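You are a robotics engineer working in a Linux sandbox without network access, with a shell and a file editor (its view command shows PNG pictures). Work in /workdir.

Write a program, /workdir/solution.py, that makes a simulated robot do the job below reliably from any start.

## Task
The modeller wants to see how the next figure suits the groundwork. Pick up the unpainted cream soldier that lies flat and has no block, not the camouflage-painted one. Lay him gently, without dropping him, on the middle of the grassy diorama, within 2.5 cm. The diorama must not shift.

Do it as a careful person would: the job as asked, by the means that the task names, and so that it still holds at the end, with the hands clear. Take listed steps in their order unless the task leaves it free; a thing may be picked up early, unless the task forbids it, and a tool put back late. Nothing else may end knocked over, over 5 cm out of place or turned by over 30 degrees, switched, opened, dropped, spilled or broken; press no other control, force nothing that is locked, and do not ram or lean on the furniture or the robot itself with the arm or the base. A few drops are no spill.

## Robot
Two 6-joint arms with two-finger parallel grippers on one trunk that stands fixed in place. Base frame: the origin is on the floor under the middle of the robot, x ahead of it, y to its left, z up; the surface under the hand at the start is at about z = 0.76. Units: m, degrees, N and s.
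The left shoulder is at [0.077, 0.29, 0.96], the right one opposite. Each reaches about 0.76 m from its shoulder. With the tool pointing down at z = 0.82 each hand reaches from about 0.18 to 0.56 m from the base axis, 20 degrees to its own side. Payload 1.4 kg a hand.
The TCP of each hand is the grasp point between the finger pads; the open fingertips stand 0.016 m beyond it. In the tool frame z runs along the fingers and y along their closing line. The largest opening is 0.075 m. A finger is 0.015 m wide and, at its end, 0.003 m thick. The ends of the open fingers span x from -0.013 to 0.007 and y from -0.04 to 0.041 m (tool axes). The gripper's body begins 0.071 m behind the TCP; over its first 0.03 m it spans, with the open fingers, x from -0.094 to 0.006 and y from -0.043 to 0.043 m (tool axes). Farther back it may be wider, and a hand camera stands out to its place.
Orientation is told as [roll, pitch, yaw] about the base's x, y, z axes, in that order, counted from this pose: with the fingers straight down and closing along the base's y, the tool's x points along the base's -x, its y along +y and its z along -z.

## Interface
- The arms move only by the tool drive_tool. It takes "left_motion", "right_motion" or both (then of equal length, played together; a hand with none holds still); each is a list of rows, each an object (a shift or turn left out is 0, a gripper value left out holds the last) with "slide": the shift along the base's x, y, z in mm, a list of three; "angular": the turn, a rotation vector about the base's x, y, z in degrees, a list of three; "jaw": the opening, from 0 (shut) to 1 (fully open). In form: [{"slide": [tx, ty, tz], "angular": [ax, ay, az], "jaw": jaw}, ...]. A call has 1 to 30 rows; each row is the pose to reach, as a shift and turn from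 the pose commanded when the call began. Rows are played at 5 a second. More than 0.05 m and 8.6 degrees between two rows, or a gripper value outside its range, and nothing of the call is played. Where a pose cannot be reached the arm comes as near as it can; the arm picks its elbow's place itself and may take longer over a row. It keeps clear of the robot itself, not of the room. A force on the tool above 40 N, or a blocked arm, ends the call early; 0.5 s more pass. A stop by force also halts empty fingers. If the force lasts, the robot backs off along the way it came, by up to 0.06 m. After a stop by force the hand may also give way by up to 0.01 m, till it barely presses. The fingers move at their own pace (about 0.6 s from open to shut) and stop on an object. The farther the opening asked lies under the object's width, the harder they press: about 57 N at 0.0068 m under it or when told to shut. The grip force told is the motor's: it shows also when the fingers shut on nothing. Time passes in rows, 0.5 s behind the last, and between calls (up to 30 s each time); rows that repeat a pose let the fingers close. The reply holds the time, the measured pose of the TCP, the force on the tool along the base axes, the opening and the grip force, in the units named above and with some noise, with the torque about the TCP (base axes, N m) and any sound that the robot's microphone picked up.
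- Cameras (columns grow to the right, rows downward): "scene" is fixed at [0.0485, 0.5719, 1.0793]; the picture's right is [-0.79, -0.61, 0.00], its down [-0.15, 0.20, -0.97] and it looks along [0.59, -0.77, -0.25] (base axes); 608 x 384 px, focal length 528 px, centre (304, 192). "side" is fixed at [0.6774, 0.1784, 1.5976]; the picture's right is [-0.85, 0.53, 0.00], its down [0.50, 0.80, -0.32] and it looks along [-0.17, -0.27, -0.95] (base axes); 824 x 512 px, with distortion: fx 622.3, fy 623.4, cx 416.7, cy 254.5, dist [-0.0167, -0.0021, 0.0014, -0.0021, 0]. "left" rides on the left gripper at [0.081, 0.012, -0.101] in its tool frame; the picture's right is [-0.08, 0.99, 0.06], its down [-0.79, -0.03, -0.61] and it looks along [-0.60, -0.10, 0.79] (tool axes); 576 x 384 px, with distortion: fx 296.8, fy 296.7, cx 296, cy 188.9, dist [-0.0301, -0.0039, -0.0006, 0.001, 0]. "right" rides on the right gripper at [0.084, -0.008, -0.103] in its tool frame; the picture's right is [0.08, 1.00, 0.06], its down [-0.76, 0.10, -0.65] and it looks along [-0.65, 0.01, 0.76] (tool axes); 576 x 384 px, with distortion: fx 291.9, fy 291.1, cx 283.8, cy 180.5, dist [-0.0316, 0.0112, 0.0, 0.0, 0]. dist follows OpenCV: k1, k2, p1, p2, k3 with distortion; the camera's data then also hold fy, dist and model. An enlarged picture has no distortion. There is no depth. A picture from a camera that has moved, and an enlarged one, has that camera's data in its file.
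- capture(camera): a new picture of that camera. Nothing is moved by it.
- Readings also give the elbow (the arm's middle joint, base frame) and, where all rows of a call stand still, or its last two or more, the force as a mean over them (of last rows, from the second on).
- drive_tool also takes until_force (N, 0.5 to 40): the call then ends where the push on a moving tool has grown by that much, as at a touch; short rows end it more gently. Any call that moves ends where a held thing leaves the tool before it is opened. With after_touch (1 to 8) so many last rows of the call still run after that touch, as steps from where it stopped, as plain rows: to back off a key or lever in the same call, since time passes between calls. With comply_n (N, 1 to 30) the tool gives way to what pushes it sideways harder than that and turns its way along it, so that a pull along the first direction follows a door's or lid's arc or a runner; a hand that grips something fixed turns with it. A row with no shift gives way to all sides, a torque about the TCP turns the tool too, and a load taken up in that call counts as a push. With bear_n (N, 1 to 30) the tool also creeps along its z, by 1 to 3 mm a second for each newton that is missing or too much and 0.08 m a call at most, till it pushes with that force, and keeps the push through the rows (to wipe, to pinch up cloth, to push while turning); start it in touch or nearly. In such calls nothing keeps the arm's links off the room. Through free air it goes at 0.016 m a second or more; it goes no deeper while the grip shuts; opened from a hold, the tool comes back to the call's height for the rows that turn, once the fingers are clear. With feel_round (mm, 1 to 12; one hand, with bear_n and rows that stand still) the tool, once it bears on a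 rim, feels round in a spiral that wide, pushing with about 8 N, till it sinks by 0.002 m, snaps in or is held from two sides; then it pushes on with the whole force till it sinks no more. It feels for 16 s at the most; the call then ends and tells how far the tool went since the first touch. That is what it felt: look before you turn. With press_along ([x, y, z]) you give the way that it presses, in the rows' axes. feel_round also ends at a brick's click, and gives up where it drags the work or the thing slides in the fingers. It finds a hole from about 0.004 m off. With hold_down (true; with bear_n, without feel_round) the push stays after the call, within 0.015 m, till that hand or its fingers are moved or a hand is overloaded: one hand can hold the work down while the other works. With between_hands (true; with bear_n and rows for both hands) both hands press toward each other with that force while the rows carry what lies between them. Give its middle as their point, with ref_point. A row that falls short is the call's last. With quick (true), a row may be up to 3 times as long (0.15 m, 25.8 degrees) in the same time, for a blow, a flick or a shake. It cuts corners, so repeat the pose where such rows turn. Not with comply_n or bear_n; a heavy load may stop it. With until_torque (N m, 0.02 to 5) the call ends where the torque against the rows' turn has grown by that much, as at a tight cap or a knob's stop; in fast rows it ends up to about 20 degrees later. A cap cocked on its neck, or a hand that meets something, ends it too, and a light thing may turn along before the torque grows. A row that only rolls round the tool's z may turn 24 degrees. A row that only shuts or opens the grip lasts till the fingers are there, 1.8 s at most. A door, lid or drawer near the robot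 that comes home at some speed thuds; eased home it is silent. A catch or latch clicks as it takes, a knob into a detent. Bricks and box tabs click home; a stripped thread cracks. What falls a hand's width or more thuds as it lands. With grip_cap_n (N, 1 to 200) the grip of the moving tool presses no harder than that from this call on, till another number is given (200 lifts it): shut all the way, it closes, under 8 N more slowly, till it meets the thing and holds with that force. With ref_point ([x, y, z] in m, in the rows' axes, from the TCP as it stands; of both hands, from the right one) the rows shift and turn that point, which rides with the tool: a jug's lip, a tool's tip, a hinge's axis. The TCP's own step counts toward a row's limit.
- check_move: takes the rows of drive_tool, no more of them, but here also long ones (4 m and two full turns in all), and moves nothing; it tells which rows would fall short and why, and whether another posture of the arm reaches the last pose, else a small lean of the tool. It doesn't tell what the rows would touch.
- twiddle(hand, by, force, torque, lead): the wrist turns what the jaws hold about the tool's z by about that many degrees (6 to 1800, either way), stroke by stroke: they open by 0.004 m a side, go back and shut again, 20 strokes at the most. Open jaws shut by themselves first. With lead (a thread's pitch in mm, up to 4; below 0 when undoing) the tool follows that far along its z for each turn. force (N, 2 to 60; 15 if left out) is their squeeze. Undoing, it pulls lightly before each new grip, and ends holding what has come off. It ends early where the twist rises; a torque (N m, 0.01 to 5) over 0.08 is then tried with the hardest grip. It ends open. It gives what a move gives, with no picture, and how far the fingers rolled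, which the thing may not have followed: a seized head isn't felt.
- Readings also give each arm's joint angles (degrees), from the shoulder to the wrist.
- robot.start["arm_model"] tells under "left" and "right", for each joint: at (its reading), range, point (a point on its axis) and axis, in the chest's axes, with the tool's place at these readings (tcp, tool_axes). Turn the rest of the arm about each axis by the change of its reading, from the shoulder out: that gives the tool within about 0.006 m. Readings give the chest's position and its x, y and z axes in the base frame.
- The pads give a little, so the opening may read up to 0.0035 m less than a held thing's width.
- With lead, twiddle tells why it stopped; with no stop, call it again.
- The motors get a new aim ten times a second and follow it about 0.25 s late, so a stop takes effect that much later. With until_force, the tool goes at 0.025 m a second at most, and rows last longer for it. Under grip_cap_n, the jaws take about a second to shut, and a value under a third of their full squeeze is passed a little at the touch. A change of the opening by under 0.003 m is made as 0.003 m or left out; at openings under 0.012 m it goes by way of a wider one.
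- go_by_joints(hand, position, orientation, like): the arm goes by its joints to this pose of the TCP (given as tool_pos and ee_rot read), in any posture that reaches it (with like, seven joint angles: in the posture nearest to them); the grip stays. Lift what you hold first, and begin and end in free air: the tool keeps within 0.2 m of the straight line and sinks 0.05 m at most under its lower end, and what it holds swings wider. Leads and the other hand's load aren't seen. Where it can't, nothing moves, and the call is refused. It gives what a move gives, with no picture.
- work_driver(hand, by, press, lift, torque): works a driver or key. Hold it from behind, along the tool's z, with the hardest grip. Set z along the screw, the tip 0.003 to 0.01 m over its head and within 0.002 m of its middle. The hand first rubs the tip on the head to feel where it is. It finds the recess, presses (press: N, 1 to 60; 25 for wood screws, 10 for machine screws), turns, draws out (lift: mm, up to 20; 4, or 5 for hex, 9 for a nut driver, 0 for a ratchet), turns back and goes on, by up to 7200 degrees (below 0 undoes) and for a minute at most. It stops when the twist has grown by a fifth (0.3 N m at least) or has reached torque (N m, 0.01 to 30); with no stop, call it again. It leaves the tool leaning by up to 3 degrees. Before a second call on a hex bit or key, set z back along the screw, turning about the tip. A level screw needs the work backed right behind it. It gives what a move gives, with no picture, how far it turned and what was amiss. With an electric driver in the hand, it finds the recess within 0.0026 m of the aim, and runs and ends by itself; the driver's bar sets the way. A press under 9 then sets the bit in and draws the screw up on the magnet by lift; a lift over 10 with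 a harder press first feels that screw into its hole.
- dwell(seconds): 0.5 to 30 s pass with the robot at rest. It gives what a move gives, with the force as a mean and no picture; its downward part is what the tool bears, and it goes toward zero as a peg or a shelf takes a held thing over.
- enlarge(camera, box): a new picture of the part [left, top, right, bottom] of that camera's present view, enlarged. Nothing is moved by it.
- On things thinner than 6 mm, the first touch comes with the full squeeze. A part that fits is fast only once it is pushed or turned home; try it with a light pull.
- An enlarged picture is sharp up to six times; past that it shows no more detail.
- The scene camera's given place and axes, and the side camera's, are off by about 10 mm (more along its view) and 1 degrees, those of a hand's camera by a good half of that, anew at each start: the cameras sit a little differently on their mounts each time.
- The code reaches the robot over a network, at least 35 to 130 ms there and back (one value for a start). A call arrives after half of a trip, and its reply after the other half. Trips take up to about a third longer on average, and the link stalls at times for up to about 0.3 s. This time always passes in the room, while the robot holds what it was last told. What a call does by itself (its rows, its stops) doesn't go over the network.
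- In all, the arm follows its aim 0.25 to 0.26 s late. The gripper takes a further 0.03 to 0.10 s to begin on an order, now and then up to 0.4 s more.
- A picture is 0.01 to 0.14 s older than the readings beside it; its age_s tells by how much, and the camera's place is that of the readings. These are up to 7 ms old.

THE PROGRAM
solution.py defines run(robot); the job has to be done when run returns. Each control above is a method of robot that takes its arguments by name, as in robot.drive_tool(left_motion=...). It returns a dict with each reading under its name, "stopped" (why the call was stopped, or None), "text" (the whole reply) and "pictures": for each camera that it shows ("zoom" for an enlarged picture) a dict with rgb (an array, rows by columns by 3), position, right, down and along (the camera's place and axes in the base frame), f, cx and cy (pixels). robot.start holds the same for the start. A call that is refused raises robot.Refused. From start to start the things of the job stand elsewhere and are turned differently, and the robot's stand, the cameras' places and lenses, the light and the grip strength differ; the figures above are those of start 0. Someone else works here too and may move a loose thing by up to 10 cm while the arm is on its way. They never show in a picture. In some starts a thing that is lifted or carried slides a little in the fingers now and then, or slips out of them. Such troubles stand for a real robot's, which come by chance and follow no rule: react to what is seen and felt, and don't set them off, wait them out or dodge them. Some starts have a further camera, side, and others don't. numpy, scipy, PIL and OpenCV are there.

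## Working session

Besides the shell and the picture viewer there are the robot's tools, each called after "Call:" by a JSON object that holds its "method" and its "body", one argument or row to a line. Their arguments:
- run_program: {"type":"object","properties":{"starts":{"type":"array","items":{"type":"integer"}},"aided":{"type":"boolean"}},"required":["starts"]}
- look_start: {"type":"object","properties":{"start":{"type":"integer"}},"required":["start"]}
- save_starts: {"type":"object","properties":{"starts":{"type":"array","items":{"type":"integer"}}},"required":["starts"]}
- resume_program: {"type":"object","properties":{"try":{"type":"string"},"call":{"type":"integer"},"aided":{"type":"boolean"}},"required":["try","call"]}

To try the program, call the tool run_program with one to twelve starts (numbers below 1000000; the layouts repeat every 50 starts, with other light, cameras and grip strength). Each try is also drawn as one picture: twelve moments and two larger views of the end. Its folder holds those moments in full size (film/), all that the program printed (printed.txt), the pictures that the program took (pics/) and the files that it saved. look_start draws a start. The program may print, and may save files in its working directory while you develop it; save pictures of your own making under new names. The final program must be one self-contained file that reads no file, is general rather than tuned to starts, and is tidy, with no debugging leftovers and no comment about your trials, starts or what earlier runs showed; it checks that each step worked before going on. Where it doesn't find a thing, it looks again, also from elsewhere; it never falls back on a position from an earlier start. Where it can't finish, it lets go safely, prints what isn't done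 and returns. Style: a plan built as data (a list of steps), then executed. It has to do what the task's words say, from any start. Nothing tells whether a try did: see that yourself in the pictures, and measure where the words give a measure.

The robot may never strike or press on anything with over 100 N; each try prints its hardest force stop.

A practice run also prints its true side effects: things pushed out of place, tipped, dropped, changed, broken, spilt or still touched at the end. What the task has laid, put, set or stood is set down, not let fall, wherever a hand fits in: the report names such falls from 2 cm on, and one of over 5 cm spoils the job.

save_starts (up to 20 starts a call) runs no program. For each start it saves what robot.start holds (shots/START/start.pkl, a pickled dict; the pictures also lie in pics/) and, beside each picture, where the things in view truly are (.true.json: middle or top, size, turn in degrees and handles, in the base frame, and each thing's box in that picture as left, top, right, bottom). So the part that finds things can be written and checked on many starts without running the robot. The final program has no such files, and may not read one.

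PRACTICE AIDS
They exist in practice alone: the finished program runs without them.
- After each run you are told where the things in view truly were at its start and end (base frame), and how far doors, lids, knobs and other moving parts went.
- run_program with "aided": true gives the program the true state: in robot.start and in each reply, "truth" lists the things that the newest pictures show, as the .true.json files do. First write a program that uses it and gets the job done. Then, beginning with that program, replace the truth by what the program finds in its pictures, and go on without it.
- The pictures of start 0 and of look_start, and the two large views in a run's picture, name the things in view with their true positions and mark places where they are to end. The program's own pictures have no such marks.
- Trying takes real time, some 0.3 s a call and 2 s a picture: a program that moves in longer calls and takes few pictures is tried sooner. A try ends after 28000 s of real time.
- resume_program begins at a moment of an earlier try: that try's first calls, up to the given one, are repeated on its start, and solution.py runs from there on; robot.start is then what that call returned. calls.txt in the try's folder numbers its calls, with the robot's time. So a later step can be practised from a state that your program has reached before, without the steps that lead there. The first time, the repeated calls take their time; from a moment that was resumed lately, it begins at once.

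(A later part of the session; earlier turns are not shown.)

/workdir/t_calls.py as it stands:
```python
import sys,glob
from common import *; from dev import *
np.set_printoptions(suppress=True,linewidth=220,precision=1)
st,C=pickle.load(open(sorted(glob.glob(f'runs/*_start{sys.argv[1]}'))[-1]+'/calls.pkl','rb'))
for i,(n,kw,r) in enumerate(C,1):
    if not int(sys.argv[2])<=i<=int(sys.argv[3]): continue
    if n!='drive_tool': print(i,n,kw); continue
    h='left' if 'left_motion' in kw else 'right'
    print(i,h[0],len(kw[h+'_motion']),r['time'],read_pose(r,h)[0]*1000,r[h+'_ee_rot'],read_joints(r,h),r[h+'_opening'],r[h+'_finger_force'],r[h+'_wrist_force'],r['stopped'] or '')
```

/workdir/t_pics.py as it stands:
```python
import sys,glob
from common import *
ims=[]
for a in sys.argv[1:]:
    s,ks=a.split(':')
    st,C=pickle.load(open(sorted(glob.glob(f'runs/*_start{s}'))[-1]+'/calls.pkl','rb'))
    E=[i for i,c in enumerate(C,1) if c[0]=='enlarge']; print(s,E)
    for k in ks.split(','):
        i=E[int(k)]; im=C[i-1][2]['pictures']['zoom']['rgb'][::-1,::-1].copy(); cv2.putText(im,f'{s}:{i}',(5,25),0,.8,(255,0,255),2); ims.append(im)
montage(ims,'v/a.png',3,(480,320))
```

Call:
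{"method": "run_program", "body": {
  "starts": [1000,1013,2033,3042,4025,5026,6030,7037]
}}

```text
start 1000: the program ran to its end; ended at 113 s after 69 calls; force stops 0; side effects: diorama is still touched; shop towel is still touched; picture: runs/013_start1000/film.png
truly, at the start (base frame, m): unpainted figurine middle [0.657, -0.081, 0.768], turned -93.0 degrees; grassy diorama middle [0.616, 0.11, 0.771], turned 86.0 degrees; decal water dish middle [0.497, -0.368, 0.773], turned -75.0 degrees; sand decal sheet middle [0.638, -0.173, 0.763], its own corners [[0.576, -0.112, 0.763], [0.566, -0.219, 0.763], [0.702, -0.232, 0.763], [0.711, -0.141, 0.763]], 100% lying open; green decal sheet middle [0.664, -0.188, 0.764], its own corners [[0.596, -0.117, 0.765], [0.584, -0.242, 0.765], [0.732, -0.257, 0.764], [0.745, -0.132, 0.764]], 100% lying open; blue paper towel middle [0.669, -0.039, 0.763], its own corners [[0.572, 0.248, 0.763], [0.518, -0.301, 0.763], [0.748, -0.324, 0.763], [0.831, 0.222, 0.763]], 100% lying open; red round paint brush middle [0.659, 0.314, 0.762], turned -5.0 degrees; camouflaged figurine middle [0.74, -0.11, 0.794], turned -135.0 degrees; blue mop dusting brush middle [0.661, 0.339, 0.764], turned -6.0 degrees; water warmer switch middle [0.511, -0.48, 0.782], turned to -7.0 degrees (shut -7.0, open 7.0); black flat pigment brush middle [0.663, 0.364, 0.763], turned -7.0 degrees; mixing cup middle [0.63, -0.419, 0.778], turned -67.0 degrees; yellow liner brush middle [0.666, 0.389, 0.762], turned -6.0 degrees; green craft mat middle [0.749, -0.02, 0.761], turned -96.0 degrees; tank crew box lid middle [0.813, -0.157, 0.872], turned to -0.0 degrees (shut 0.0, open 170.0)
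truly, at the end (base frame, m): unpainted figurine middle [0.558, -0.023, 0.768], turned -65.0 degrees; grassy diorama middle [0.612, 0.122, 0.771], turned 78.0 degrees; blue paper towel middle [0.648, -0.023, 0.765], its own corners [[0.587, 0.263, 0.763], [0.484, -0.267, 0.763], [0.714, -0.293, 0.763], [0.839, 0.198, 0.763]], 95% lying open; sand decal sheet middle [0.607, -0.143, 0.764], its own corners [[0.546, -0.081, 0.767], [0.535, -0.187, 0.763], [0.671, -0.202, 0.763], [0.681, -0.111, 0.766]], 100% lying open; camouflaged figurine middle [0.705, -0.08, 0.794], turned -134.0 degrees; green decal sheet middle [0.633, -0.157, 0.765], its own corners [[0.566, -0.086, 0.765], [0.552, -0.211, 0.765], [0.701, -0.227, 0.764], [0.714, -0.103, 0.775]], 100% lying open; green craft mat middle [0.749, -0.02, 0.761], turned -96.0 degrees; rust pigment jar middle [0.816, -0.068, 0.779], turned -94.0 degrees; rust jar lid middle [0.814, -0.068, 0.799], turned -94.0 degrees; dry mud pigment jar middle [0.824, -0.029, 0.779], turned -99.0 degrees; dry mud jar lid middle [0.822, -0.029, 0.799], turned -99.0 degrees; dark earth pigment jar middle [0.831, 0.018, 0.779], turned -89.0 degrees; dark earth jar lid middle [0.829, 0.018, 0.799], turned -89.0 degrees; tank crew box middle [0.814, -0.157, 0.818], turned -110.0 degrees; tank crew box lid middle [0.813, -0.156, 0.872], turned to -0.0 degrees (shut 0.0, open 170.0); decal softener bottle middle [0.868, 0.083, 0.789], turned -93.0 degrees
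truly, parts that move: water warmer switch turns from -7 (shut) to 7 (open) degrees: -7 at the start, -7 to -7 on the way, -7 at the end; tank crew box lid turns from 0 (shut) to 170 (open) degrees: -0 at the start, -0 to -0 on the way, -0 at the end
Could not yet bring him over the middle: row 1 steps farther than a row can; nothing moved.
The sink is blocked [[ 2.5]
 [51.8]]
Could not yet let go: row 1 steps farther than a row can; nothing moved.
Could not yet survey the result: row 1 steps farther than a row can; nothing moved.
Could not yet let go: row 1 steps farther than a row can; nothing moved.
Could not yet survey the result: row 1 steps farther than a row can; nothing moved.
Could not yet let go: row 1 steps farther than a row can; nothing moved.
Could not yet survey the result: row 1 steps farther than a row can; nothing moved.
Could not yet let go: row 1 steps farther than a row can; nothing moved.
Could not yet survey the result: row 1 steps farther than a row can; nothing moved.
Could not yet let go: row 1 steps farther than a row can; nothing moved.
Could not yet survey the result: row 1 steps farther than a row can; nothing moved.
Could not yet let go: row 1 steps farther than a row can; nothing moved.
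Could not yet survey the result: row 1 steps farther than a row can; nothing moved.
Could not yet let go: row 1 steps farther than a row can; nothing moved.
Could not yet survey the result: row 1 steps farther than a row can; nothing moved.
Could not yet let go: row 1 steps farther than a row can; nothing moved.
Could not yet survey the result: row 1 steps farther than a row can; nothing moved.
Could not yet let go: row 1 steps farther than a row can; nothing moved.
Could not yet survey the result: row 1 steps farther than a row can; nothing moved.
Could not yet let go: row 1 steps farther than a row can; nothing moved.
Not done: survey the result; find the diorama again; find the soldier again; see him lie on the middle. cpu 20

start 1013: the program ran to its end; ended at 129 s after 53 calls; force stops 0; side effects: none; picture: runs/013_start1013/film.png
truly, at the start (base frame, m): unpainted figurine middle [0.593, -0.094, 0.771], turned -92.0 degrees; grassy diorama middle [0.615, 0.128, 0.774], turned -84.0 degrees; red round paint brush middle [0.586, 0.301, 0.766], turned -4.0 degrees; sand decal sheet middle [0.575, -0.187, 0.767], its own corners [[0.513, -0.127, 0.767], [0.504, -0.234, 0.767], [0.641, -0.244, 0.767], [0.648, -0.153, 0.767]], 100% lying open; blue mop dusting brush middle [0.588, 0.326, 0.767], turned -4.0 degrees; black flat pigment brush middle [0.59, 0.351, 0.766], turned -5.0 degrees; blue paper towel middle [0.604, -0.052, 0.766], its own corners [[0.501, 0.233, 0.766], [0.458, -0.317, 0.766], [0.689, -0.335, 0.766], [0.761, 0.213, 0.766]], 100% lying open; green decal sheet middle [0.602, -0.201, 0.767], its own corners [[0.532, -0.132, 0.768], [0.523, -0.257, 0.768], [0.672, -0.269, 0.768], [0.681, -0.143, 0.768]], 100%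 lying open; decal water dish middle [0.456, -0.384, 0.776], turned -102.0 degrees; yellow liner brush middle [0.602, 0.408, 0.765], turned -14.0 degrees; camouflaged figurine middle [0.676, -0.122, 0.798], turned -134.0 degrees; green craft mat middle [0.684, -0.031, 0.764], turned -94.0 degrees; tank crew box lid middle [0.75, -0.166, 0.879], turned to -0.0 degrees (shut 0.0, open 170.0); mixing cup middle [0.583, -0.434, 0.781], turned -107.0 degrees
truly, at the end (base frame, m): unpainted figurine middle [0.61, 0.125, 0.785], turned -117.0 degrees; grassy diorama middle [0.615, 0.128, 0.774], turned -84.0 degrees; sand decal sheet middle [0.575, -0.187, 0.767], its own corners [[0.513, -0.127, 0.767], [0.504, -0.234, 0.767], [0.641, -0.244, 0.767], [0.648, -0.153, 0.767]], 100% lying open; green decal sheet middle [0.602, -0.201, 0.767], its own corners [[0.532, -0.132, 0.768], [0.523, -0.257, 0.768], [0.672, -0.269, 0.768], [0.681, -0.143, 0.768]], 100% lying open; blue paper towel middle [0.604, -0.052, 0.766], its own corners [[0.501, 0.233, 0.766], [0.458, -0.317, 0.766], [0.689, -0.335, 0.766], [0.761, 0.213, 0.766]], 100% lying open; decal water dish middle [0.456, -0.384, 0.776], turned -102.0 degrees; camouflaged figurine middle [0.676, -0.122, 0.798], turned -134.0 degrees; tank crew box lid middle [0.75, -0.166, 0.879], turned to -0.0 degrees (shut 0.0, open 170.0); red round paint brush middle [0.586, 0.301, 0.766], turned -4.0 degrees; green craft mat middle [0.684, -0.031, 0.764], turned -94.0 degrees
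truly, parts that move: tank crew box lid turns from 0 (shut) to 170 (open) degrees: -0 at the start, -0 to -0 on the way, -0 at the end
The soldier lies 0.3 cm from the middle of the diorama. cpu 34

start 2033: the program ran to its end; ended at 135 s after 59 calls; force stops 0; side effects: none; picture: runs/013_start2033/film.png
truly, at the start (base frame, m): unpainted figurine middle [0.612, -0.137, 0.771], turned -83.0 degrees; grassy diorama middle [0.579, 0.112, 0.774], turned -87.0 degrees; red round paint brush middle [0.545, 0.252, 0.765], turned 5.0 degrees; blue mop dusting brush middle [0.543, 0.277, 0.767], turned 4.0 degrees; black flat pigment brush middle [0.541, 0.302, 0.766], turned 3.0 degrees; yellow liner brush middle [0.511, 0.35, 0.765], turned -12.0 degrees; sand decal sheet middle [0.609, -0.232, 0.767], its own corners [[0.538, -0.182, 0.767], [0.546, -0.289, 0.767], [0.683, -0.278, 0.767], [0.676, -0.187, 0.767]], 100% lying open; blue paper towel middle [0.616, -0.094, 0.766], its own corners [[0.471, 0.172, 0.766], [0.514, -0.378, 0.766], [0.744, -0.361, 0.766], [0.731, 0.192, 0.766]], 100% lying open; green decal sheet middle [0.637, -0.241, 0.767], its own corners [[0.558, -0.184, 0.768], [0.568, -0.309, 0.768], [0.717, -0.298, 0.767], [0.707, -0.172, 0.767]], 100% lying open
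truly, at the end (base frame, m): unpainted figurine middle [0.582, 0.119, 0.785], turned -50.0 degrees; grassy diorama middle [0.579, 0.112, 0.774], turned -87.0 degrees; blue paper towel middle [0.616, -0.094, 0.766], its own corners [[0.471, 0.172, 0.766], [0.514, -0.378, 0.766], [0.744, -0.361, 0.766], [0.731, 0.192, 0.766]], 100% lying open; sand decal sheet middle [0.609, -0.232, 0.767], its own corners [[0.538, -0.182, 0.767], [0.546, -0.289, 0.767], [0.683, -0.278, 0.767], [0.676, -0.187, 0.767]], 100% lying open; red round paint brush middle [0.545, 0.252, 0.765], turned 5.0 degrees; black flat pigment brush middle [0.541, 0.302, 0.766], turned 3.0 degrees; yellow liner brush middle [0.511, 0.35, 0.765], turned -12.0 degrees; blue mop dusting brush middle [0.543, 0.277, 0.767], turned 4.0 degrees; green decal sheet middle [0.637, -0.241, 0.767], its own corners [[0.558, -0.184, 0.768], [0.568, -0.309, 0.768], [0.717, -0.298, 0.767], [0.707, -0.172, 0.767]], 100% lying open; camouflaged figurine middle [0.699, -0.152, 0.798], turned -125.0 degrees
truly, parts that move: tank crew box lid turns from 0 (shut) to 170 (open) degrees: -0 at the start, -0 to -0 on the way, -0 at the end
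The soldier lies 0.3 cm from the middle of the diorama. cpu 36

start 3042: the program ran to its end; ended at 137 s after 58 calls; force stops 0; side effects: none; picture: runs/013_start3042/film.png
truly, at the start (base frame, m): unpainted figurine middle [0.605, -0.13, 0.759], turned -82.0 degrees; grassy diorama middle [0.572, 0.119, 0.762], turned -89.0 degrees; red round paint brush middle [0.535, 0.259, 0.754], turned 5.0 degrees; black flat pigment brush middle [0.506, 0.313, 0.755], turned 0.0 degrees; blue mop dusting brush middle [0.533, 0.283, 0.756], turned 5.0 degrees; sand decal sheet middle [0.603, -0.225, 0.755], its own corners [[0.531, -0.175, 0.755], [0.54, -0.282, 0.755], [0.677, -0.271, 0.755], [0.669, -0.179, 0.755]], 100% lying open; yellow liner brush middle [0.497, 0.379, 0.753], turned -7.0 degrees; green decal sheet middle [0.631, -0.234, 0.755], its own corners [[0.552, -0.177, 0.756], [0.562, -0.302, 0.756], [0.711, -0.29, 0.756], [0.7, -0.164, 0.756]], 100% lying open; blue paper towel middle [0.609, -0.087, 0.755], its own corners [[0.462, 0.178, 0.755], [0.508, -0.372, 0.755], [0.739, -0.353, 0.755], [0.722, 0.2, 0.755]], 100% lying open; camouflaged figurine middle [0.692, -0.144, 0.786], turned -125.0 degrees; decal water dish middle [0.56, -0.45, 0.765], turned -52.0 degrees; green craft mat middle [0.685, -0.053, 0.753], turned -85.0 degrees; rinsing jar middle [0.684, 0.338, 0.786], turned -90.0 degrees; tank crew box lid middle [0.772, -0.176, 0.869], turned to -0.0 degrees (shut 0.0, open 170.0); dark earth jar lid middle [0.757, -0.002, 0.791], turned -78.0 degrees; softener cap middle [0.783, 0.069, 0.802], turned -82.0 degrees
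truly, at the end (base frame, m): unpainted figurine middle [0.573, 0.124, 0.773], turned -52.0 degrees; grassy diorama middle [0.572, 0.119, 0.762], turned -89.0 degrees; blue paper towel middle [0.609, -0.086, 0.755], its own corners [[0.462, 0.178, 0.755], [0.508, -0.372, 0.755], [0.739, -0.353, 0.755], [0.722, 0.2, 0.755]], 100% lying open; black flat pigment brush middle [0.506, 0.313, 0.755], turned 0.0 degrees; sand decal sheet middle [0.603, -0.225, 0.755], its own corners [[0.531, -0.175, 0.755], [0.54, -0.282, 0.755], [0.677, -0.271, 0.755], [0.669, -0.179, 0.755]], 100% lying open; red round paint brush middle [0.535, 0.259, 0.754], turned 5.0 degrees; blue mop dusting brush middle [0.533, 0.283, 0.756], turned 5.0 degrees; yellow liner brush middle [0.497, 0.379, 0.753], turned -7.0 degrees; green decal sheet middle [0.631, -0.234, 0.755], its own corners [[0.552, -0.177, 0.756], [0.562, -0.302, 0.756], [0.711, -0.29, 0.756], [0.7, -0.164, 0.756]], 100% lying open; camouflaged figurine middle [0.692, -0.144, 0.786], turned -125.0 degrees
truly, parts that move: tank crew box lid turns from 0 (shut) to 170 (open) degrees: -0 at the start, -0 to -0 on the way, -0 at the end; tank turret turns from 0 (shut) to 90 (open) degrees: -0 at the start, -0 to -0 on the way, -0 at the end; right turret hatch turns from 0 (shut) to 110 (open) degrees: -0 at the start, -0 to -0 on the way, -0 at the end
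The soldier lies 0.2 cm from the middle of the diorama. cpu 37

start 4025: the program ran to its end; ended at 133 s after 61 calls; force stops 0; side effects: none; picture: runs/013_start4025/film.png
truly, at the start (base frame, m): unpainted figurine middle [0.574, -0.04, 0.766], turned -84.0 degrees; grassy diorama middle [0.537, 0.21, 0.769], turned 94.0 degrees; red round paint brush middle [0.514, 0.35, 0.761], turned 4.0 degrees; sand decal sheet middle [0.569, -0.134, 0.762], its own corners [[0.499, -0.083, 0.762], [0.505, -0.19, 0.762], [0.642, -0.182, 0.762], [0.637, -0.091, 0.762]], 100% lying open; blue mop dusting brush middle [0.512, 0.375, 0.763], turned 3.0 degrees; black flat pigment brush middle [0.511, 0.4, 0.761], turned 2.0 degrees; blue paper towel middle [0.579, 0.004, 0.761], its own corners [[0.439, 0.272, 0.761], [0.471, -0.279, 0.761], [0.702, -0.266, 0.761], [0.699, 0.287, 0.761]], 100% lying open; green decal sheet middle [0.597, -0.144, 0.762], its own corners [[0.519, -0.085, 0.763], [0.527, -0.211, 0.763], [0.676, -0.202, 0.763], [0.668, -0.076, 0.763]], 100% lying open; yellow liner brush middle [0.509, 0.425, 0.76], turned 3.0 degrees; green craft mat middle [0.655, 0.035, 0.76], turned -87.0 degrees; camouflaged figurine middle [0.661, -0.056, 0.793], turned -126.0 degrees; decal water dish middle [0.541, -0.359, 0.772], turned -44.0 degrees; dark earth jar lid middle [0.729, 0.084, 0.798], turned -80.0 degrees; dark earth pigment jar middle [0.73, 0.085, 0.778], turned -80.0 degrees; softener cap middle [0.756, 0.155, 0.809], turned -84.0 degrees; tank crew box lid middle [0.74, -0.09, 0.874], turned to -0.0 degrees (shut 0.0, open 170.0)
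truly, at the end (base frame, m): unpainted figurine middle [0.54, 0.209, 0.781], turned -101.0 degrees; grassy diorama middle [0.537, 0.21, 0.769], turned 94.0 degrees; sand decal sheet middle [0.569, -0.134, 0.762], its own corners [[0.499, -0.083, 0.762], [0.505, -0.19, 0.762], [0.642, -0.182, 0.762], [0.637, -0.091, 0.762]], 100% lying open; green decal sheet middle [0.597, -0.144, 0.762], its own corners [[0.519, -0.085, 0.763], [0.527, -0.211, 0.763], [0.676, -0.202, 0.763], [0.668, -0.076, 0.763]], 100% lying open; blue paper towel middle [0.579, 0.004, 0.761], its own corners [[0.439, 0.272, 0.761], [0.471, -0.279, 0.761], [0.702, -0.266, 0.761], [0.699, 0.287, 0.761]], 100% lying open; camouflaged figurine middle [0.661, -0.056, 0.793], turned -126.0 degrees; decal water dish middle [0.541, -0.359, 0.772], turned -44.0 degrees; red round paint brush middle [0.514, 0.35, 0.761], turned 4.0 degrees; tank crew box lid middle [0.74, -0.09, 0.874], turned to -0.0 degrees (shut 0.0, open 170.0); blue mop dusting brush middle [0.512, 0.375, 0.763], turned 3.0 degrees; black flat pigment brush middle [0.511, 0.4, 0.761], turned 2.0 degrees; mixing cup middle [0.635, -0.324, 0.776], turned -82.0 degrees; yellow liner brush middle [0.509, 0.425, 0.76], turned 3.0 degrees
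truly, parts that move: tank crew box lid turns from 0 (shut) to 170 (open) degrees: -0 at the start, -0 to -0 on the way, -0 at the end; water warmer switch turns from -7 (shut) to 7 (open) degrees: -7 at the start, -7 to -7 on the way, -7 at the end
The soldier lies 0.5 cm from the middle of the diorama. cpu 35

start 5026: the program ran to its end; ended at 135 s after 59 calls; force stops 0; side effects: none; picture: runs/013_start5026/film.png
truly, at the start (base frame, m): unpainted figurine middle [0.551, -0.051, 0.766], turned -81.0 degrees; grassy diorama middle [0.513, 0.16, 0.769], turned 71.0 degrees; water warmer switch middle [0.492, -0.472, 0.78], turned to -7.0 degrees (shut -7.0, open 7.0); decal water dish middle [0.455, -0.365, 0.771], turned -93.0 degrees; water warmer middle [0.544, -0.491, 0.768], turned -83.0 degrees; red round paint brush middle [0.469, 0.335, 0.761], turned 7.0 degrees; blue mop dusting brush middle [0.466, 0.36, 0.762], turned 7.0 degrees; black flat pigment brush middle [0.463, 0.385, 0.761], turned 6.0 degrees; yellow liner brush middle [0.429, 0.451, 0.76], turned 13.0 degrees; square beech plinth middle [0.578, -0.668, 0.769], turned -92.0 degrees; mixing cup middle [0.619, -0.365, 0.776], turned -31.0 degrees; sanding block middle [0.543, -0.748, 0.773], turned 7.0 degrees; blue paper towel middle [0.553, -0.007, 0.761], its own corners [[0.398, 0.253, 0.761], [0.461, -0.296, 0.761], [0.691, -0.269, 0.761], [0.657, 0.283, 0.761]], 100% lying open; green craft mat middle [0.628, 0.028, 0.759], turned -83.0 degrees; wooden stirrer middle [0.682, -0.348, 0.759], turned -64.0 degrees; rinsing jar middle [0.622, 0.432, 0.793], turned -123.0 degrees
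truly, at the end (base frame, m): unpainted figurine middle [0.516, 0.159, 0.78], turned -117.0 degrees; grassy diorama middle [0.513, 0.16, 0.769], turned 71.0 degrees; sand decal sheet middle [0.551, -0.145, 0.762], its own corners [[0.479, -0.098, 0.762], [0.491, -0.204, 0.762], [0.627, -0.189, 0.762], [0.617, -0.098, 0.762]], 100% lying open; green decal sheet middle [0.58, -0.153, 0.762], its own corners [[0.499, -0.098, 0.763], [0.513, -0.223, 0.763], [0.661, -0.207, 0.763], [0.648, -0.082, 0.763]], 100% lying open; blue paper towel middle [0.553, -0.007, 0.761], its own corners [[0.398, 0.253, 0.761], [0.461, -0.295, 0.761], [0.691, -0.269, 0.761], [0.657, 0.283, 0.761]], 100% lying open; decal water dish middle [0.455, -0.365, 0.771], turned -93.0 degrees; red round paint brush middle [0.469, 0.335, 0.761], turned 7.0 degrees; camouflaged figurine middle [0.638, -0.062, 0.793], turned -123.0 degrees; blue mop dusting brush middle [0.466, 0.36, 0.762], turned 7.0 degrees; black flat pigment brush middle [0.463, 0.385, 0.761], turned 6.0 degrees; tank crew box lid middle [0.719, -0.092, 0.863], turned to -0.0 degrees (shut 0.0, open 170.0); yellow liner brush middle [0.429, 0.451, 0.76], turned 13.0 degrees; green craft mat middle [0.628, 0.028, 0.759], turned -83.0 degrees; tank crew box middle [0.721, -0.092, 0.812], turned -98.0 degrees; rust jar lid middle [0.702, -0.005, 0.798], turned -81.0 degrees
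truly, parts that move: water warmer switch turns from -7 (shut) to 7 (open) degrees: -7 at the start, -7 to -7 on the way, -7 at the end; tank turret turns from 0 (shut) to 90 (open) degrees: -0 at the start, -0 to -0 on the way, -0 at the end; tank crew box lid turns from 0 (shut) to 170 (open) degrees: -0 at the start, -0 to -0 on the way, -0 at the end
The soldier lies 0.4 cm from the middle of the diorama. cpu 35

start 6030: the program ran to its end; ended at 288 s after 123 calls; force stops 0; side effects: none; picture: runs/013_start6030/film.png
truly, at the start (base frame, m): unpainted figurine middle [0.543, -0.038, 0.762], turned -82.0 degrees; grassy diorama middle [0.52, 0.162, 0.765], turned -74.0 degrees; water warmer switch middle [0.475, -0.458, 0.776], turned to -7.0 degrees (shut -7.0, open 7.0); decal water dish middle [0.445, -0.356, 0.767], turned -122.0 degrees; water warmer middle [0.526, -0.478, 0.763], turned -85.0 degrees; square beech plinth middle [0.573, -0.61, 0.765], turned -124.0 degrees; sanding block middle [0.52, -0.735, 0.769], turned 5.0 degrees; mixing cup middle [0.622, -0.34, 0.772], turned -130.0 degrees; red round paint brush middle [0.47, 0.35, 0.756], turned 6.0 degrees; blue mop dusting brush middle [0.459, 0.378, 0.758], turned 3.0 degrees; black flat pigment brush middle [0.465, 0.4, 0.757], turned 4.0 degrees; wooden stirrer middle [0.659, -0.341, 0.754], turned -73.0 degrees; blue paper towel middle [0.547, 0.006, 0.757], its own corners [[0.398, 0.269, 0.757], [0.448, -0.281, 0.757], [0.679, -0.259, 0.757], [0.657, 0.293, 0.757]], 100% lying open; yellow liner brush middle [0.463, 0.425, 0.756], turned 5.0 degrees; spray button middle [0.596, -0.803, 0.881], slid to -0.0 (shut 0.0, open 0.003); primer spray can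 middle [0.596, -0.803, 0.813], turned -85.0 degrees
truly, at the end (base frame, m): unpainted figurine middle [0.512, 0.16, 0.776], turned -104.0 degrees; grassy diorama middle [0.52, 0.162, 0.765], turned -74.0 degrees; sand decal sheet middle [0.538, -0.118, 0.757], its own corners [[0.468, -0.067, 0.757], [0.474, -0.174, 0.757], [0.611, -0.166, 0.757], [0.606, -0.075, 0.757]], 100% lying open; green decal sheet middle [0.565, -0.128, 0.759], its own corners [[0.487, -0.07, 0.759], [0.495, -0.195, 0.759], [0.645, -0.185, 0.758], [0.634, -0.062, 0.776]], 100% lying open; decal water dish middle [0.445, -0.356, 0.767], turned -122.0 degrees; blue paper towel middle [0.545, 0.012, 0.758], its own corners [[0.398, 0.269, 0.757], [0.439, -0.261, 0.757], [0.67, -0.249, 0.757], [0.657, 0.293, 0.757]], 98% lying open; red round paint brush middle [0.47, 0.35, 0.756], turned 6.0 degrees; camouflaged figurine middle [0.627, -0.047, 0.789], turned -129.0 degrees; blue mop dusting brush middle [0.459, 0.378, 0.758], turned 3.0 degrees; black flat pigment brush middle [0.465, 0.4, 0.757], turned 4.0 degrees; tank crew box lid middle [0.711, -0.083, 0.86], turned to -0.0 degrees (shut 0.0, open 170.0); yellow liner brush middle [0.463, 0.425, 0.756], turned 5.0 degrees; green craft mat middle [0.622, 0.039, 0.755], turned -85.0 degrees; tank barrel middle [0.494, 0.495, 0.811], turned to -0.0 degrees (shut 0.0, open 20.0); tank crew box middle [0.712, -0.083, 0.808], turned -99.0 degrees; mixing cup middle [0.622, -0.34, 0.772], turned -130.0 degrees
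truly, parts that move: water warmer switch turns from -7 (shut) to 7 (open) degrees: -7 at the start, -7 to -7 on the way, -7 at the end; spray button slides from 0 (shut) to 3 (open) mm: -0 at the start, -0 to -0 on the way, -0 at the end; tank barrel turns from 0 (shut) to 20 (open) degrees: -0 at the start, -0 to -0 on the way, -0 at the end; right turret hatch turns from 0 (shut) to 110 (open) degrees: -0 at the start, -0 to -0 on the way, -0 at the end; tank turret turns from 0 (shut) to 90 (open) degrees: -0 at the start, -0 to -0 on the way, -0 at the end; tank crew box lid turns from 0 (shut) to 170 (open) degrees: -0 at the start, -0 to -0 on the way, -0 at the end
Could not yet grip him at the hips: the fingers do not hold him by his sides.
Could not yet bring the fingers over him: the fingers do not come over the soldier.
The soldier lies 0.6 cm from the middle of the diorama. cpu 85

start 7037: the program ran to its end; ended at 142 s after 68 calls; force stops 0; side effects: none; picture: runs/013_start7037/film.png
truly, at the start (base frame, m): unpainted figurine middle [0.581, -0.001, 0.762], turned -81.0 degrees; grassy diorama middle [0.513, 0.268, 0.765], turned -175.0 degrees; sand decal sheet middle [0.581, -0.096, 0.757], its own corners [[0.508, -0.048, 0.757], [0.52, -0.154, 0.757], [0.656, -0.14, 0.757], [0.646, -0.049, 0.757]], 100% lying open; green decal sheet middle [0.609, -0.104, 0.758], its own corners [[0.529, -0.049, 0.759], [0.542, -0.174, 0.759], [0.691, -0.158, 0.758], [0.677, -0.033, 0.758]], 100% lying open; blue paper towel middle [0.584, 0.043, 0.757], its own corners [[0.43, 0.304, 0.757], [0.49, -0.245, 0.757], [0.72, -0.22, 0.757], [0.689, 0.332, 0.757]], 100% lying open; decal water dish middle [0.522, -0.329, 0.767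], turned -90.0 degrees; camouflaged figurine middle [0.668, -0.013, 0.788], turned -123.0 degrees; red round paint brush middle [0.502, 0.386, 0.756], turned 7.0 degrees; black flat pigment brush middle [0.478, 0.432, 0.757], turned 9.0 degrees; green craft mat middle [0.659, 0.077, 0.755], turned -84.0 degrees; mixing cup middle [0.637, -0.306, 0.772], turned -51.0 degrees; blue mop dusting brush middle [0.499, 0.411, 0.758], turned 6.0 degrees; water warmer switch middle [0.52, -0.422, 0.776], turned to -7.0 degrees (shut -7.0, open 7.0); tank crew box lid middle [0.749, -0.043, 0.867], turned to -0.0 degrees (shut 0.0, open 170.0); tank crew box middle [0.751, -0.043, 0.812], turned -98.0 degrees
truly, at the end (base frame, m): unpainted figurine middle [0.505, 0.266, 0.774], turned -92.0 degrees; grassy diorama middle [0.513, 0.268, 0.765], turned -175.0 degrees; sand decal sheet middle [0.581, -0.096, 0.757], its own corners [[0.508, -0.048, 0.757], [0.52, -0.154, 0.757], [0.656, -0.14, 0.757], [0.646, -0.049, 0.757]], 100% lying open; green decal sheet middle [0.609, -0.104, 0.758], its own corners [[0.529, -0.049, 0.759], [0.542, -0.174, 0.759], [0.691, -0.158, 0.758], [0.677, -0.033, 0.758]], 100% lying open; decal water dish middle [0.522, -0.329, 0.767], turned -90.0 degrees; blue paper towel middle [0.584, 0.043, 0.757], its own corners [[0.43, 0.304, 0.757], [0.49, -0.245, 0.757], [0.72, -0.22, 0.757], [0.689, 0.332, 0.757]], 100% lying open; red round paint brush middle [0.502, 0.386, 0.756], turned 7.0 degrees; black flat pigment brush middle [0.478, 0.432, 0.757], turned 9.0 degrees; blue mop dusting brush middle [0.499, 0.411, 0.758], turned 6.0 degrees; camouflaged figurine middle [0.668, -0.013, 0.788], turned -123.0 degrees; water warmer switch middle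 [0.52, -0.422, 0.776], turned to -7.0 degrees (shut -7.0, open 7.0); mixing cup middle [0.637, -0.306, 0.772], turned -51.0 degrees
truly, parts that move: water warmer switch turns from -7 (shut) to 7 (open) degrees: -7 at the start, -7 to -7 on the way, -7 at the end; tank crew box lid turns from 0 (shut) to 170 (open) degrees: -0 at the start, -0 to -0 on the way, -0 at the end; right turret hatch turns from 0 (shut) to 110 (open) degrees: -0 at the start, -0 to -0 on the way, -0 at the end; tank turret turns from 0 (shut) to 90 (open) degrees: -0 at the start, -0 to -0 on the way, -0 at the end
The soldier lies 0.7 cm from the middle of the diorama. cpu 35
```

```bash
cd /workdir && python rep.py 013 | cut -c1-260; grep -A16 "^-- grip" runs/013_start1000/out.txt | cut -c1-150;  python t_calls.py 1000 44 53 | cut -c1-140; grep -A6 "^-- grip" runs/013_start6030/out.txt | head -7| cut -c1-150; python t_pics.py 1000:-2,-1 6030:9,13,14,15 >/dev/null; grep -B12 "do not come over" runs/013_start6030/out.txt | grep sight | cut -c1-200
```

```text
013_start1000 ['r42/0', 'r42/-0'] like ['0.86', '0.85'] grip [('0.014', '[-1.2 -1.2  2.1]')] overs 0 t(-0.1,-0.2) 
013_start1013 ['l42/-29', 'l42/-29'] like ['0.81', '0.78'] grip [('0.0142', '[ 1.5 -0.1  2.6]')] overs 1 t(0.1,0.) t(0.3,0.) 
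013_start2033 ['r42/8', 'r42/8'] like ['0.83', '0.85'] grip [('0.0122', '[-3.6 -3.8  2.5]')] overs 1 t(0.5,0.3) t(-0.2,0.6) 
013_start3042 ['r42/9', 'r42/10'] like ['0.85', '0.84', '0.84'] grip [('0.011', '[-1.6 -1.8  3.7]')] overs 1 t(0.5,0.4) t(-0.8,1.8) 
013_start4025 ['l36/-3', 'l36/-6'] like ['0.82', '0.84', '0.82'] grip [('0.0122', '[-1.4 -0.3  2.9]')] overs 1 t(-0.2,0.6) t(-0.,0.8) 
013_start5026 ['l32/0', 'l36/-1'] like ['0.85', '0.85'] grip [('0.0134', '[-1.  -0.4  2.2]')] overs 1 t(-0.1,0.) t(0.5,0.5) 
013_start6030 ['l32/0', 'l28/-0', 'l36/-3', 'l32/0', 'l36/12', 'l32/11'] like ['0.86', '0.86', '0.85', '0.77', '0.71', '0.70', '0.70', '0.70', '0.82', '0.79', '0.78'] grip [('0.0058', '[-5.1  2.   4. ]'), ('0.013', '[ 1.5 -0.2  3.2]')] overs 1 t(0.4,-0.1) t(-0
013_start7037 ['l32/10', 'l36/7'] like ['0.85', '0.86'] grip [('0.0097', '[ 7.5 -4.7  4.4]')] overs 1 t(-0.2,-0.) t(-0.5,0.8) 
-- grip him at the hips
sink gap, lag [[31.5 28.1 25.1 19.7 13.7 11.   6.1  5.4  5.7  3.3]
 [ 7.4  9.  11.  10.6  9.6 11.4  9.9 10.6 12.2 11. ]]
touch gap, lag [[ 2.3 -1.1 -0.7 -0.1]
 [ 0.   0.  -0.2 -0.2]]
grip 0.014 9.4 [-1.2 -1.2  2.1]
-- lift him
   moved right 5 [-0.4 -0.4 -2.4] [ 24.4  65.9  47.6  25.4 107.5  14.8]
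-- carry him over the diorama
   lay pose short 0.015 lean 46
   moved right 28 [ 91.5 -10.8  73.3] [33.5 74.2 32.6 51.2 99.5 -6. ]
   ties right [17, 41, 24, 65, 65, 56] surprise [-0.3 -0.2 -0.5] [ 19.2 -39.4   4.6]
-- bring him over the middle
   lay pose short 0.012 lean 46
Could not yet bring him over the middle: row 1 steps farther than a row can; nothing moved.
-- let go
The sink is blocked [[ 2.5]
44 l 6 102.9 [ 314.2  204.7 1069.3] [-0.3, -16.9, 1.5] [21.  -1.1 80.3 85.  96.1 21.6] 0.0745 0.1 [3.2, -0.3, 2.2] 
45 l 6 105.0 [ 316.1  205.9 1066.2] [0.0, -16.3, 1.6] [20.5 -0.4 80.4 84.9 96.1 21.4] 0.0745 0.0 [-2.0, -0.5, -2.6] 
46 l 6 107.0 [ 317.2  207.3 1068.8] [-0.1, -16.8, 1.4] [20.3 -0.5 79.8 85.  96.  20.8] 0.0745 0.1 [0.3, -0.3, -1.1] 
47 l 6 109.0 [ 314.1  206.5 1069.6] [-0.3, -17.0, 1.5] [20.6 -1.3 80.4 84.9 96.  21.2] 0.0745 0.0 [2.7, -1.2, 2.7] 
48 l 6 111.0 [ 316.5  205.1 1067.8] [-0.2, -16.4, 2.0] [20.6 -0.3 79.9 85.1 96.1 21.7] 0.0745 0.1 [-2.1, 1.7, -2.2] 
49 l 6 113.1 [ 316.3  205.6 1070. ] [-0.3, -17.1, 1.6] [20.6 -0.9 79.9 84.9 96.1 21.4] 0.0745 0.2 [4.8, -2.1, 3.7] 
-- grip him at the hips
sink gap, lag [[34.9 30.8 25.  21.1 16.6 14.1  8.8  7.   4.1]
 [ 6.1  6.9  6.1  7.3  7.8 10.3  9.7 10.5  9.3]]
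touch gap, lag [[ 0.6  0.6  0.4]
 [ 0.   0.5 -0.1]]
grip 0.0058 16.8 [-5.1  2.   4. ]
Could not yet grip him at the hips: the fingers do not hold him by his sides.
sight Soldier(hips=array([ 0.5803, -0.0271,  0.7464]), yaw=12.063610952838008, face=1, size=0.9331704468102551, likeness=0.7171896731500393) tip [ 0.5703 -0.0238  0.7842]
sight Soldier(hips=array([ 0.5827, -0.0232,  0.7463]), yaw=5.176523618598299, face=1, size=1.0004955170079308, likeness=0.704193795023421) tip [ 0.5593 -0.0134  0.7505]
sight Soldier(hips=array([ 0.5836, -0.0234,  0.7462]), yaw=4.884459665650798, face=1, size=0.9888119056893431, likeness=0.7000374606069185) tip [ 0.5599 -0.0144  0.7502]
sight Soldier(hips=array([ 0.5832, -0.0241,  0.7456]), yaw=5.2439584500916006, face=1, size=1.0135745379856984, likeness=0.7071617047564138) tip [ 0.5595 -0.015   0.7498]
```

View /workdir/v/a.png

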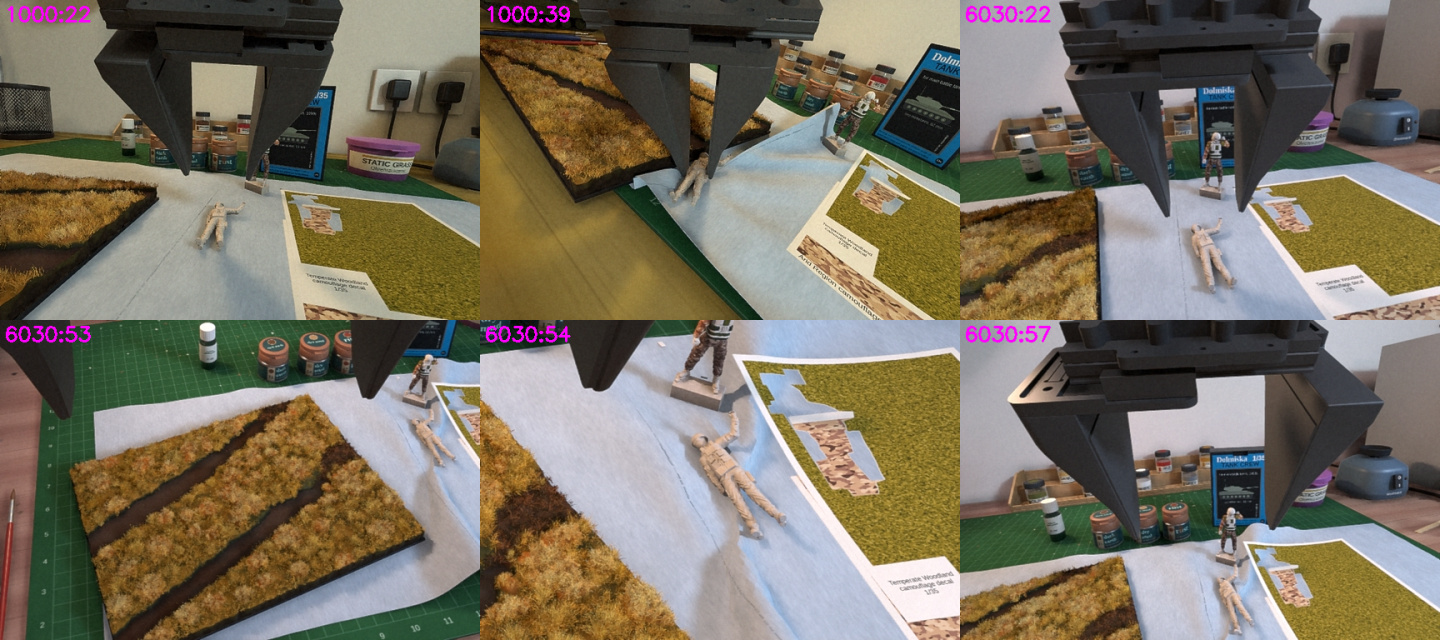

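```bash
cd /workdir && python t_calls.py 1000 31 39 | cut -c1-140; echo; python t_calls.py 6030 30 40 | cut -c1-140; echo; python t_calls.py 6030 56 70 | grep -v enlarge| cut -c1-140; grep -B14 "do not come over" runs/013_start6030/out.txt | grep "moved\|ties\|Route" | cut -c1-160; echo; python t_calls.py 7037 21 45 | cut -c1-140 | awk 'NR<3||NR>9'
```

```text
31 r 1 74.8 [659.9 -73.4 776.1] [-3.4, -43.8, 4.5] [ 24.4  67.9  50.3  20.6 106.9  14.8] 0.036 0.1 [-0.7, 0.4, 1.7] 
32 r 1 75.5 [659.7 -73.7 775.1] [-3.4, -43.8, 4.5] [ 24.4  67.9  50.5  20.4 106.9  14.8] 0.036 0.0 [0.2, -0.1, 2.5] 
33 r 1 76.3 [658.8 -74.6 771.7] [-3.8, -43.4, 4.7] [ 24.4  68.5  49.9  20.9 107.1  14.9] 0.036 0.0 [-9.5, -3.8, 1.5] 
34 r 1 77.1 [660.1 -73.7 772.1] [-3.6, -43.7, 4.5] [ 24.4  68.5  49.9  20.6 107.1  14.9] 0.036 0.1 [-10.8, -5.0, 1.8] 
35 r 1 78.0 [660.7 -73.3 772.7] [-3.5, -43.9, 4.5] [ 24.4  68.5  50.   20.3 107.1  14.9] 0.036 0.1 [8.8, 4.5, 0.4] 
36 r 6 81.2 [661.4 -74.6 771.6] [-3.9, -44.3, 4.5] [ 24.4  68.5  50.5  19.6 107.5  14.8] 0.014 9.4 [-5.8, -2.7, 0.8] 
37 r 6 83.0 [660.6 -75.2 804.9] [-4.1, -43.9, 4.6] [ 24.4  65.9  47.6  25.4 107.5  14.8] 0.014 9.0 [-2.8, -0.8, -2.2] 
38 r 29 89.6 [559.8 -10.9 765.7] [-11.8, -20.9, 39.9] [33.5 74.2 32.6 51.2 99.5 -6. ] 0.0133 14.2 [6.5, -5.1, 15.1] 
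39 enlarge {'camera': 'right', 'box': [0, 0, 576, 384]}

30 l 1 77.7 [558.1 -52.  785.5] [-2.1, -33.7, -6.2] [ 37.7  68.3  42.3  38.8 104.9  26.7] 0.0391 0.1 [-1.1, 0.1, 1.8] 
31 l 1 78.5 [558.3 -52.5 783.7] [-2.2, -33.7, -6.2] [ 37.7  68.6  42.3  38.5 104.9  26.7] 0.0391 0.0 [0.4, -0.5, 1.8] 
32 l 1 79.3 [557.5 -51.8 780.7] [-2.1, -33.6, -6.2] [ 37.7  68.6  42.9  38.  104.9  26.8] 0.0391 0.1 [-0.2, -0.9, 1.1] 
33 l 1 80.7 [557.3 -52.  777.3] [-2.2, -33.7, -6.5] [ 37.7  68.6  43.7  37.  104.7  26.4] 0.0362 0.7 [0.3, -0.8, 2.4] 
34 l 1 81.5 [557.  -52.  777.3] [-2.2, -33.7, -6.6] [ 37.7  68.5  43.9  36.9 104.7  26.4] 0.0362 0.3 [0.8, -0.3, 2.3] 
35 l 1 82.3 [555.5 -50.8 776.8] [-2.0, -33.0, -6.7] [ 37.6  68.6  43.5  37.8 104.5  26.4] 0.036 0.1 [-10.7, 8.2, 1.6] 
36 l 6 86.1 [556.7 -50.8 777.3] [-2.2, -33.4, -6.6] [ 37.6  68.4  43.9  37.2 104.5  26.4] 0.0058 16.8 [2.8, -2.1, 1.9] 
37 l 1 86.9 [557.1 -51.  777.5] [-2.3, -33.4, -6.6] [ 37.6  68.5  43.7  37.3 104.4  26.4] 0.0058 17.2 [5.7, -4.9, 1.5] 
38 l 1 87.7 [557.9 -51.8 777.8] [-2.4, -33.8, -6.5] [ 37.6  68.4  44.   36.7 104.5  26.3] 0.0058 17.5 [7.0, -5.9, 1.3] 
39 l 1 88.5 [559.5 -52.9 778.5] [-2.6, -34.1, -6.4] [ 37.6  68.4  44.   36.3 104.5  26.3] 0.0058 17.7 [5.6, -5.0, 1.3] 
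40 l 1 89.3 [559.7 -53.1 777.7] [-2.6, -34.1, -6.4] [ 37.6  68.5  44.   36.2 104.5  26.3] 0.0058 17.7 [-6.8, 4.9, 0.6] 

56 l 30 138.3 [533.8 -33.  868.7] [-1.9, -34.2, -7.9] [ 37.7  52.9  53.1  42.7 104.5  25.1] 0.0745 0.0 [-6.0, 4.9, -1.4] 
58 l 6 144.0 [533.7 -33.9 868.3] [-1.6, -34.6, -7.7] [ 37.9  52.9  53.3  42.3 105.1  25.4] 0.0391 0.1 [-2.2, 2.3, 0.3] 
59 l 14 147.4 [578.6 -53.7 814.5] [-2.1, -37.9, -5.0] [ 37.4  69.2  35.7  40.8 107.3  26.3] 0.0391 0.1 [-3.9, 3.0, 1.2] 
61 l 9 151.3 [568.7 -41.4 776.7] [1.1, -33.5, -8.1] [ 36.9  72.8  35.2  42.4 106.5  24.8] 0.0391 0.1 [2.4, -3.0, 5.7] 
63 l 6 155.0 [568.6 -41.8 775.5] [-0.6, -33.0, -7.7] [ 36.4  72.1  36.8  41.1 104.6  24.6] 0.0362 0.1 [-0.2, -1.8, 6.3] 
65 l 6 158.2 [569.6 -41.7 775. ] [-0.5, -32.7, -7.5] [ 36.3  73.4  34.1  42.9 104.7  24.8] 0.0362 0.7 [-0.9, -2.5, 7.5] 
67 l 10 162.5 [551.1 -21.6 821.6] [1.4, -29.9, -8.2] [ 35.8  65.1  38.9  49.5 104.6  24.5] 0.0362 0.0 [6.3, -4.3, -1.1] 
68 l 24 167.9 [ 315.8  198.7 1068.9] [0.2, -20.8, -7.4] [22.9 -4.2 84.  80.2 95.6 14.5] 0.0362 0.0 [-2.0, -0.8, -4.0] 
69 l 6 170.3 [ 315.8  198.9 1069. ] [0.4, -20.8, -7.7] [22.9 -4.2 84.  80.2 95.7 14.2] 0.0751 0.0 [-0.3, -0.9, -1.3] 
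70 l 6 172.2 [ 319.1  194.7 1071. ] [-0.2, -20.8, -7.5] [23.1 -3.2 82.5 80.6 95.3 14.7] 0.0751 0.0 [-2.5, 1.9, -3.2] 
Route(hand='left', lean=32, grip_yaw=0.5019455049370016, spot=array([0., 0., 0.]), lay_yaw=-15.88379591814809)
   moved left 13 [1.  1.5 1.6] [ 37.4  69.2  35.7  40.8 107.3  26.3]
   ties left [34, 37, 51, 75, 119] surprise [-0.4  1.2  0.6] [-5.6 -2.9 -2.3]
   moved left 8 [ 5.6 -7.2 16.5] [ 36.9  72.8  35.2  42.4 106.5  24.8]
   ties left [21, 32, 13, 52, 52, 63] surprise [-0.  -0.3  0.4] [-2.5 -1.9  1.8]
   moved left 5 [  4.1 -13.4  17.2] [ 36.4  72.1  36.8  41.1 104.6  24.6]
   ties left [26, 33, 17, 49, 51, 76, 168] surprise [-0.1 -0.2  0.3] [-2.2 -2.   2.1]
   moved left 5 [  8.2 -15.8  22.7] [ 36.3  73.4  34.1  42.9 104.7  24.8]
   ties left [22, 36, 13, 55, 52, 77, 165, 186] surprise [-0.2  0.   0.3] [-3.2 -2.1  1.7]

21 l 17 66.2 [585.   13.6 788.5] [1.3, -34.9, 8.5] [ 33.   68.9  40.2  44.2 113.3  36.3] 0.0362 0.0 [-6.2, 4.9, 1.2] 
22 enlarge {'camera': 'left', 'box': [0, 0, 576, 384]}
30 l 1 74.3 [587.   12.4 759.6] [1.3, -35.0, 8.3] [ 33.   71.3  42.2  39.7 113.3  36.1] 0.0362 0.1 [0.7, -0.9, 1.9] 
31 l 1 75.1 [587.2  12.3 759.5] [1.2, -35.0, 8.4] [ 33.   71.2  42.3  39.5 113.3  36.1] 0.0362 0.0 [1.4, 0.8, 2.1] 
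32 l 1 75.9 [586.9  12.3 758. ] [1.3, -35.0, 8.4] [ 33.   71.4  42.3  39.4 113.3  36.1] 0.0362 0.1 [-0.7, 0.4, 1.8] 
33 l 1 76.8 [587.3  12.3 755.7] [1.2, -35.1, 8.4] [ 33.   71.7  42.2  39.1 113.3  36.1] 0.0362 0.0 [-3.5, 2.7, 2.9] 
34 l 1 77.7 [585.9  13.  752.8] [1.8, -34.9, 7.8] [ 33.1  71.8  42.6  38.8 113.5  35.8] 0.0362 0.1 [-1.1, 1.3, 1.6] 
35 l 1 78.6 [586.7  13.1 752.6] [1.7, -35.0, 8.0] [ 33.1  71.9  42.5  38.8 113.5  35.9] 0.0362 0.1 [-10.8, 7.0, 2.3] 
36 l 1 79.4 [587.5  12.1 753. ] [1.6, -35.1, 8.0] [ 33.1  72.2  41.9  39.  113.5  35.9] 0.0362 0.1 [-12.4, 9.8, 1.9] 
37 l 1 80.2 [590.6  10.7 752.9] [1.1, -36.0, 8.4] [ 33.1  72.1  42.4  37.7 113.8  35.9] 0.0362 0.1 [2.8, -1.9, -0.2] 
38 l 1 81.0 [591.3   9.1 753.5] [0.8, -36.3, 8.5] [ 33.2  72.1  42.4  37.3 113.8  35.9] 0.0362 0.1 [2.5, -0.7, 1.2] 
39 l 1 81.9 [592.2   9.  754.6] [0.8, -36.3, 8.5] [ 33.2  72.3  41.8  37.7 113.8  35.9] 0.0362 0.2 [-6.3, 4.2, 0.7] 
40 l 1 82.7 [592.2   9.2 753.1] [0.7, -36.3, 8.6] [ 33.2  72.3  42.1  37.3 113.8  35.9] 0.0362 0.1 [0.9, -1.1, -0.1] 
41 l 1 83.5 [593.4   8.4 753.2] [0.5, -36.5, 8.7] [ 33.2  72.4  42.1  37.  113.8  35.9] 0.0362 0.0 [4.5, -2.8, 0.8] 
42 l 1 84.3 [594.4   7.7 754.9] [0.3, -36.7, 8.8] [ 33.2  72.5  41.5  37.2 113.8  35.9] 0.0362 0.1 [-6.9, 4.5, 1.1] 
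43 l 1 85.2 [594.2   8.6 753.9] [0.5, -36.7, 8.8] [ 33.2  72.5  41.7  37.1 113.9  35.9] 0.0362 0.0 [-10.7, 6.8, 1.2] 
44 l 6 88.8 [595.2   7.6 755.1] [0.4, -37.0, 8.7] [ 33.2  72.4  41.8  36.8 114.   35.7] 0.0097 26.7 [-0.6, 0.4, 1.1] 
45 l 6 90.6 [596.1   6.3 787. ] [0.4, -37.0, 8.7] [ 33.3  71.2  36.9  43.  114.1  35.9] 0.0097 26.4 [-3.1, 1.4, -0.7] 
```

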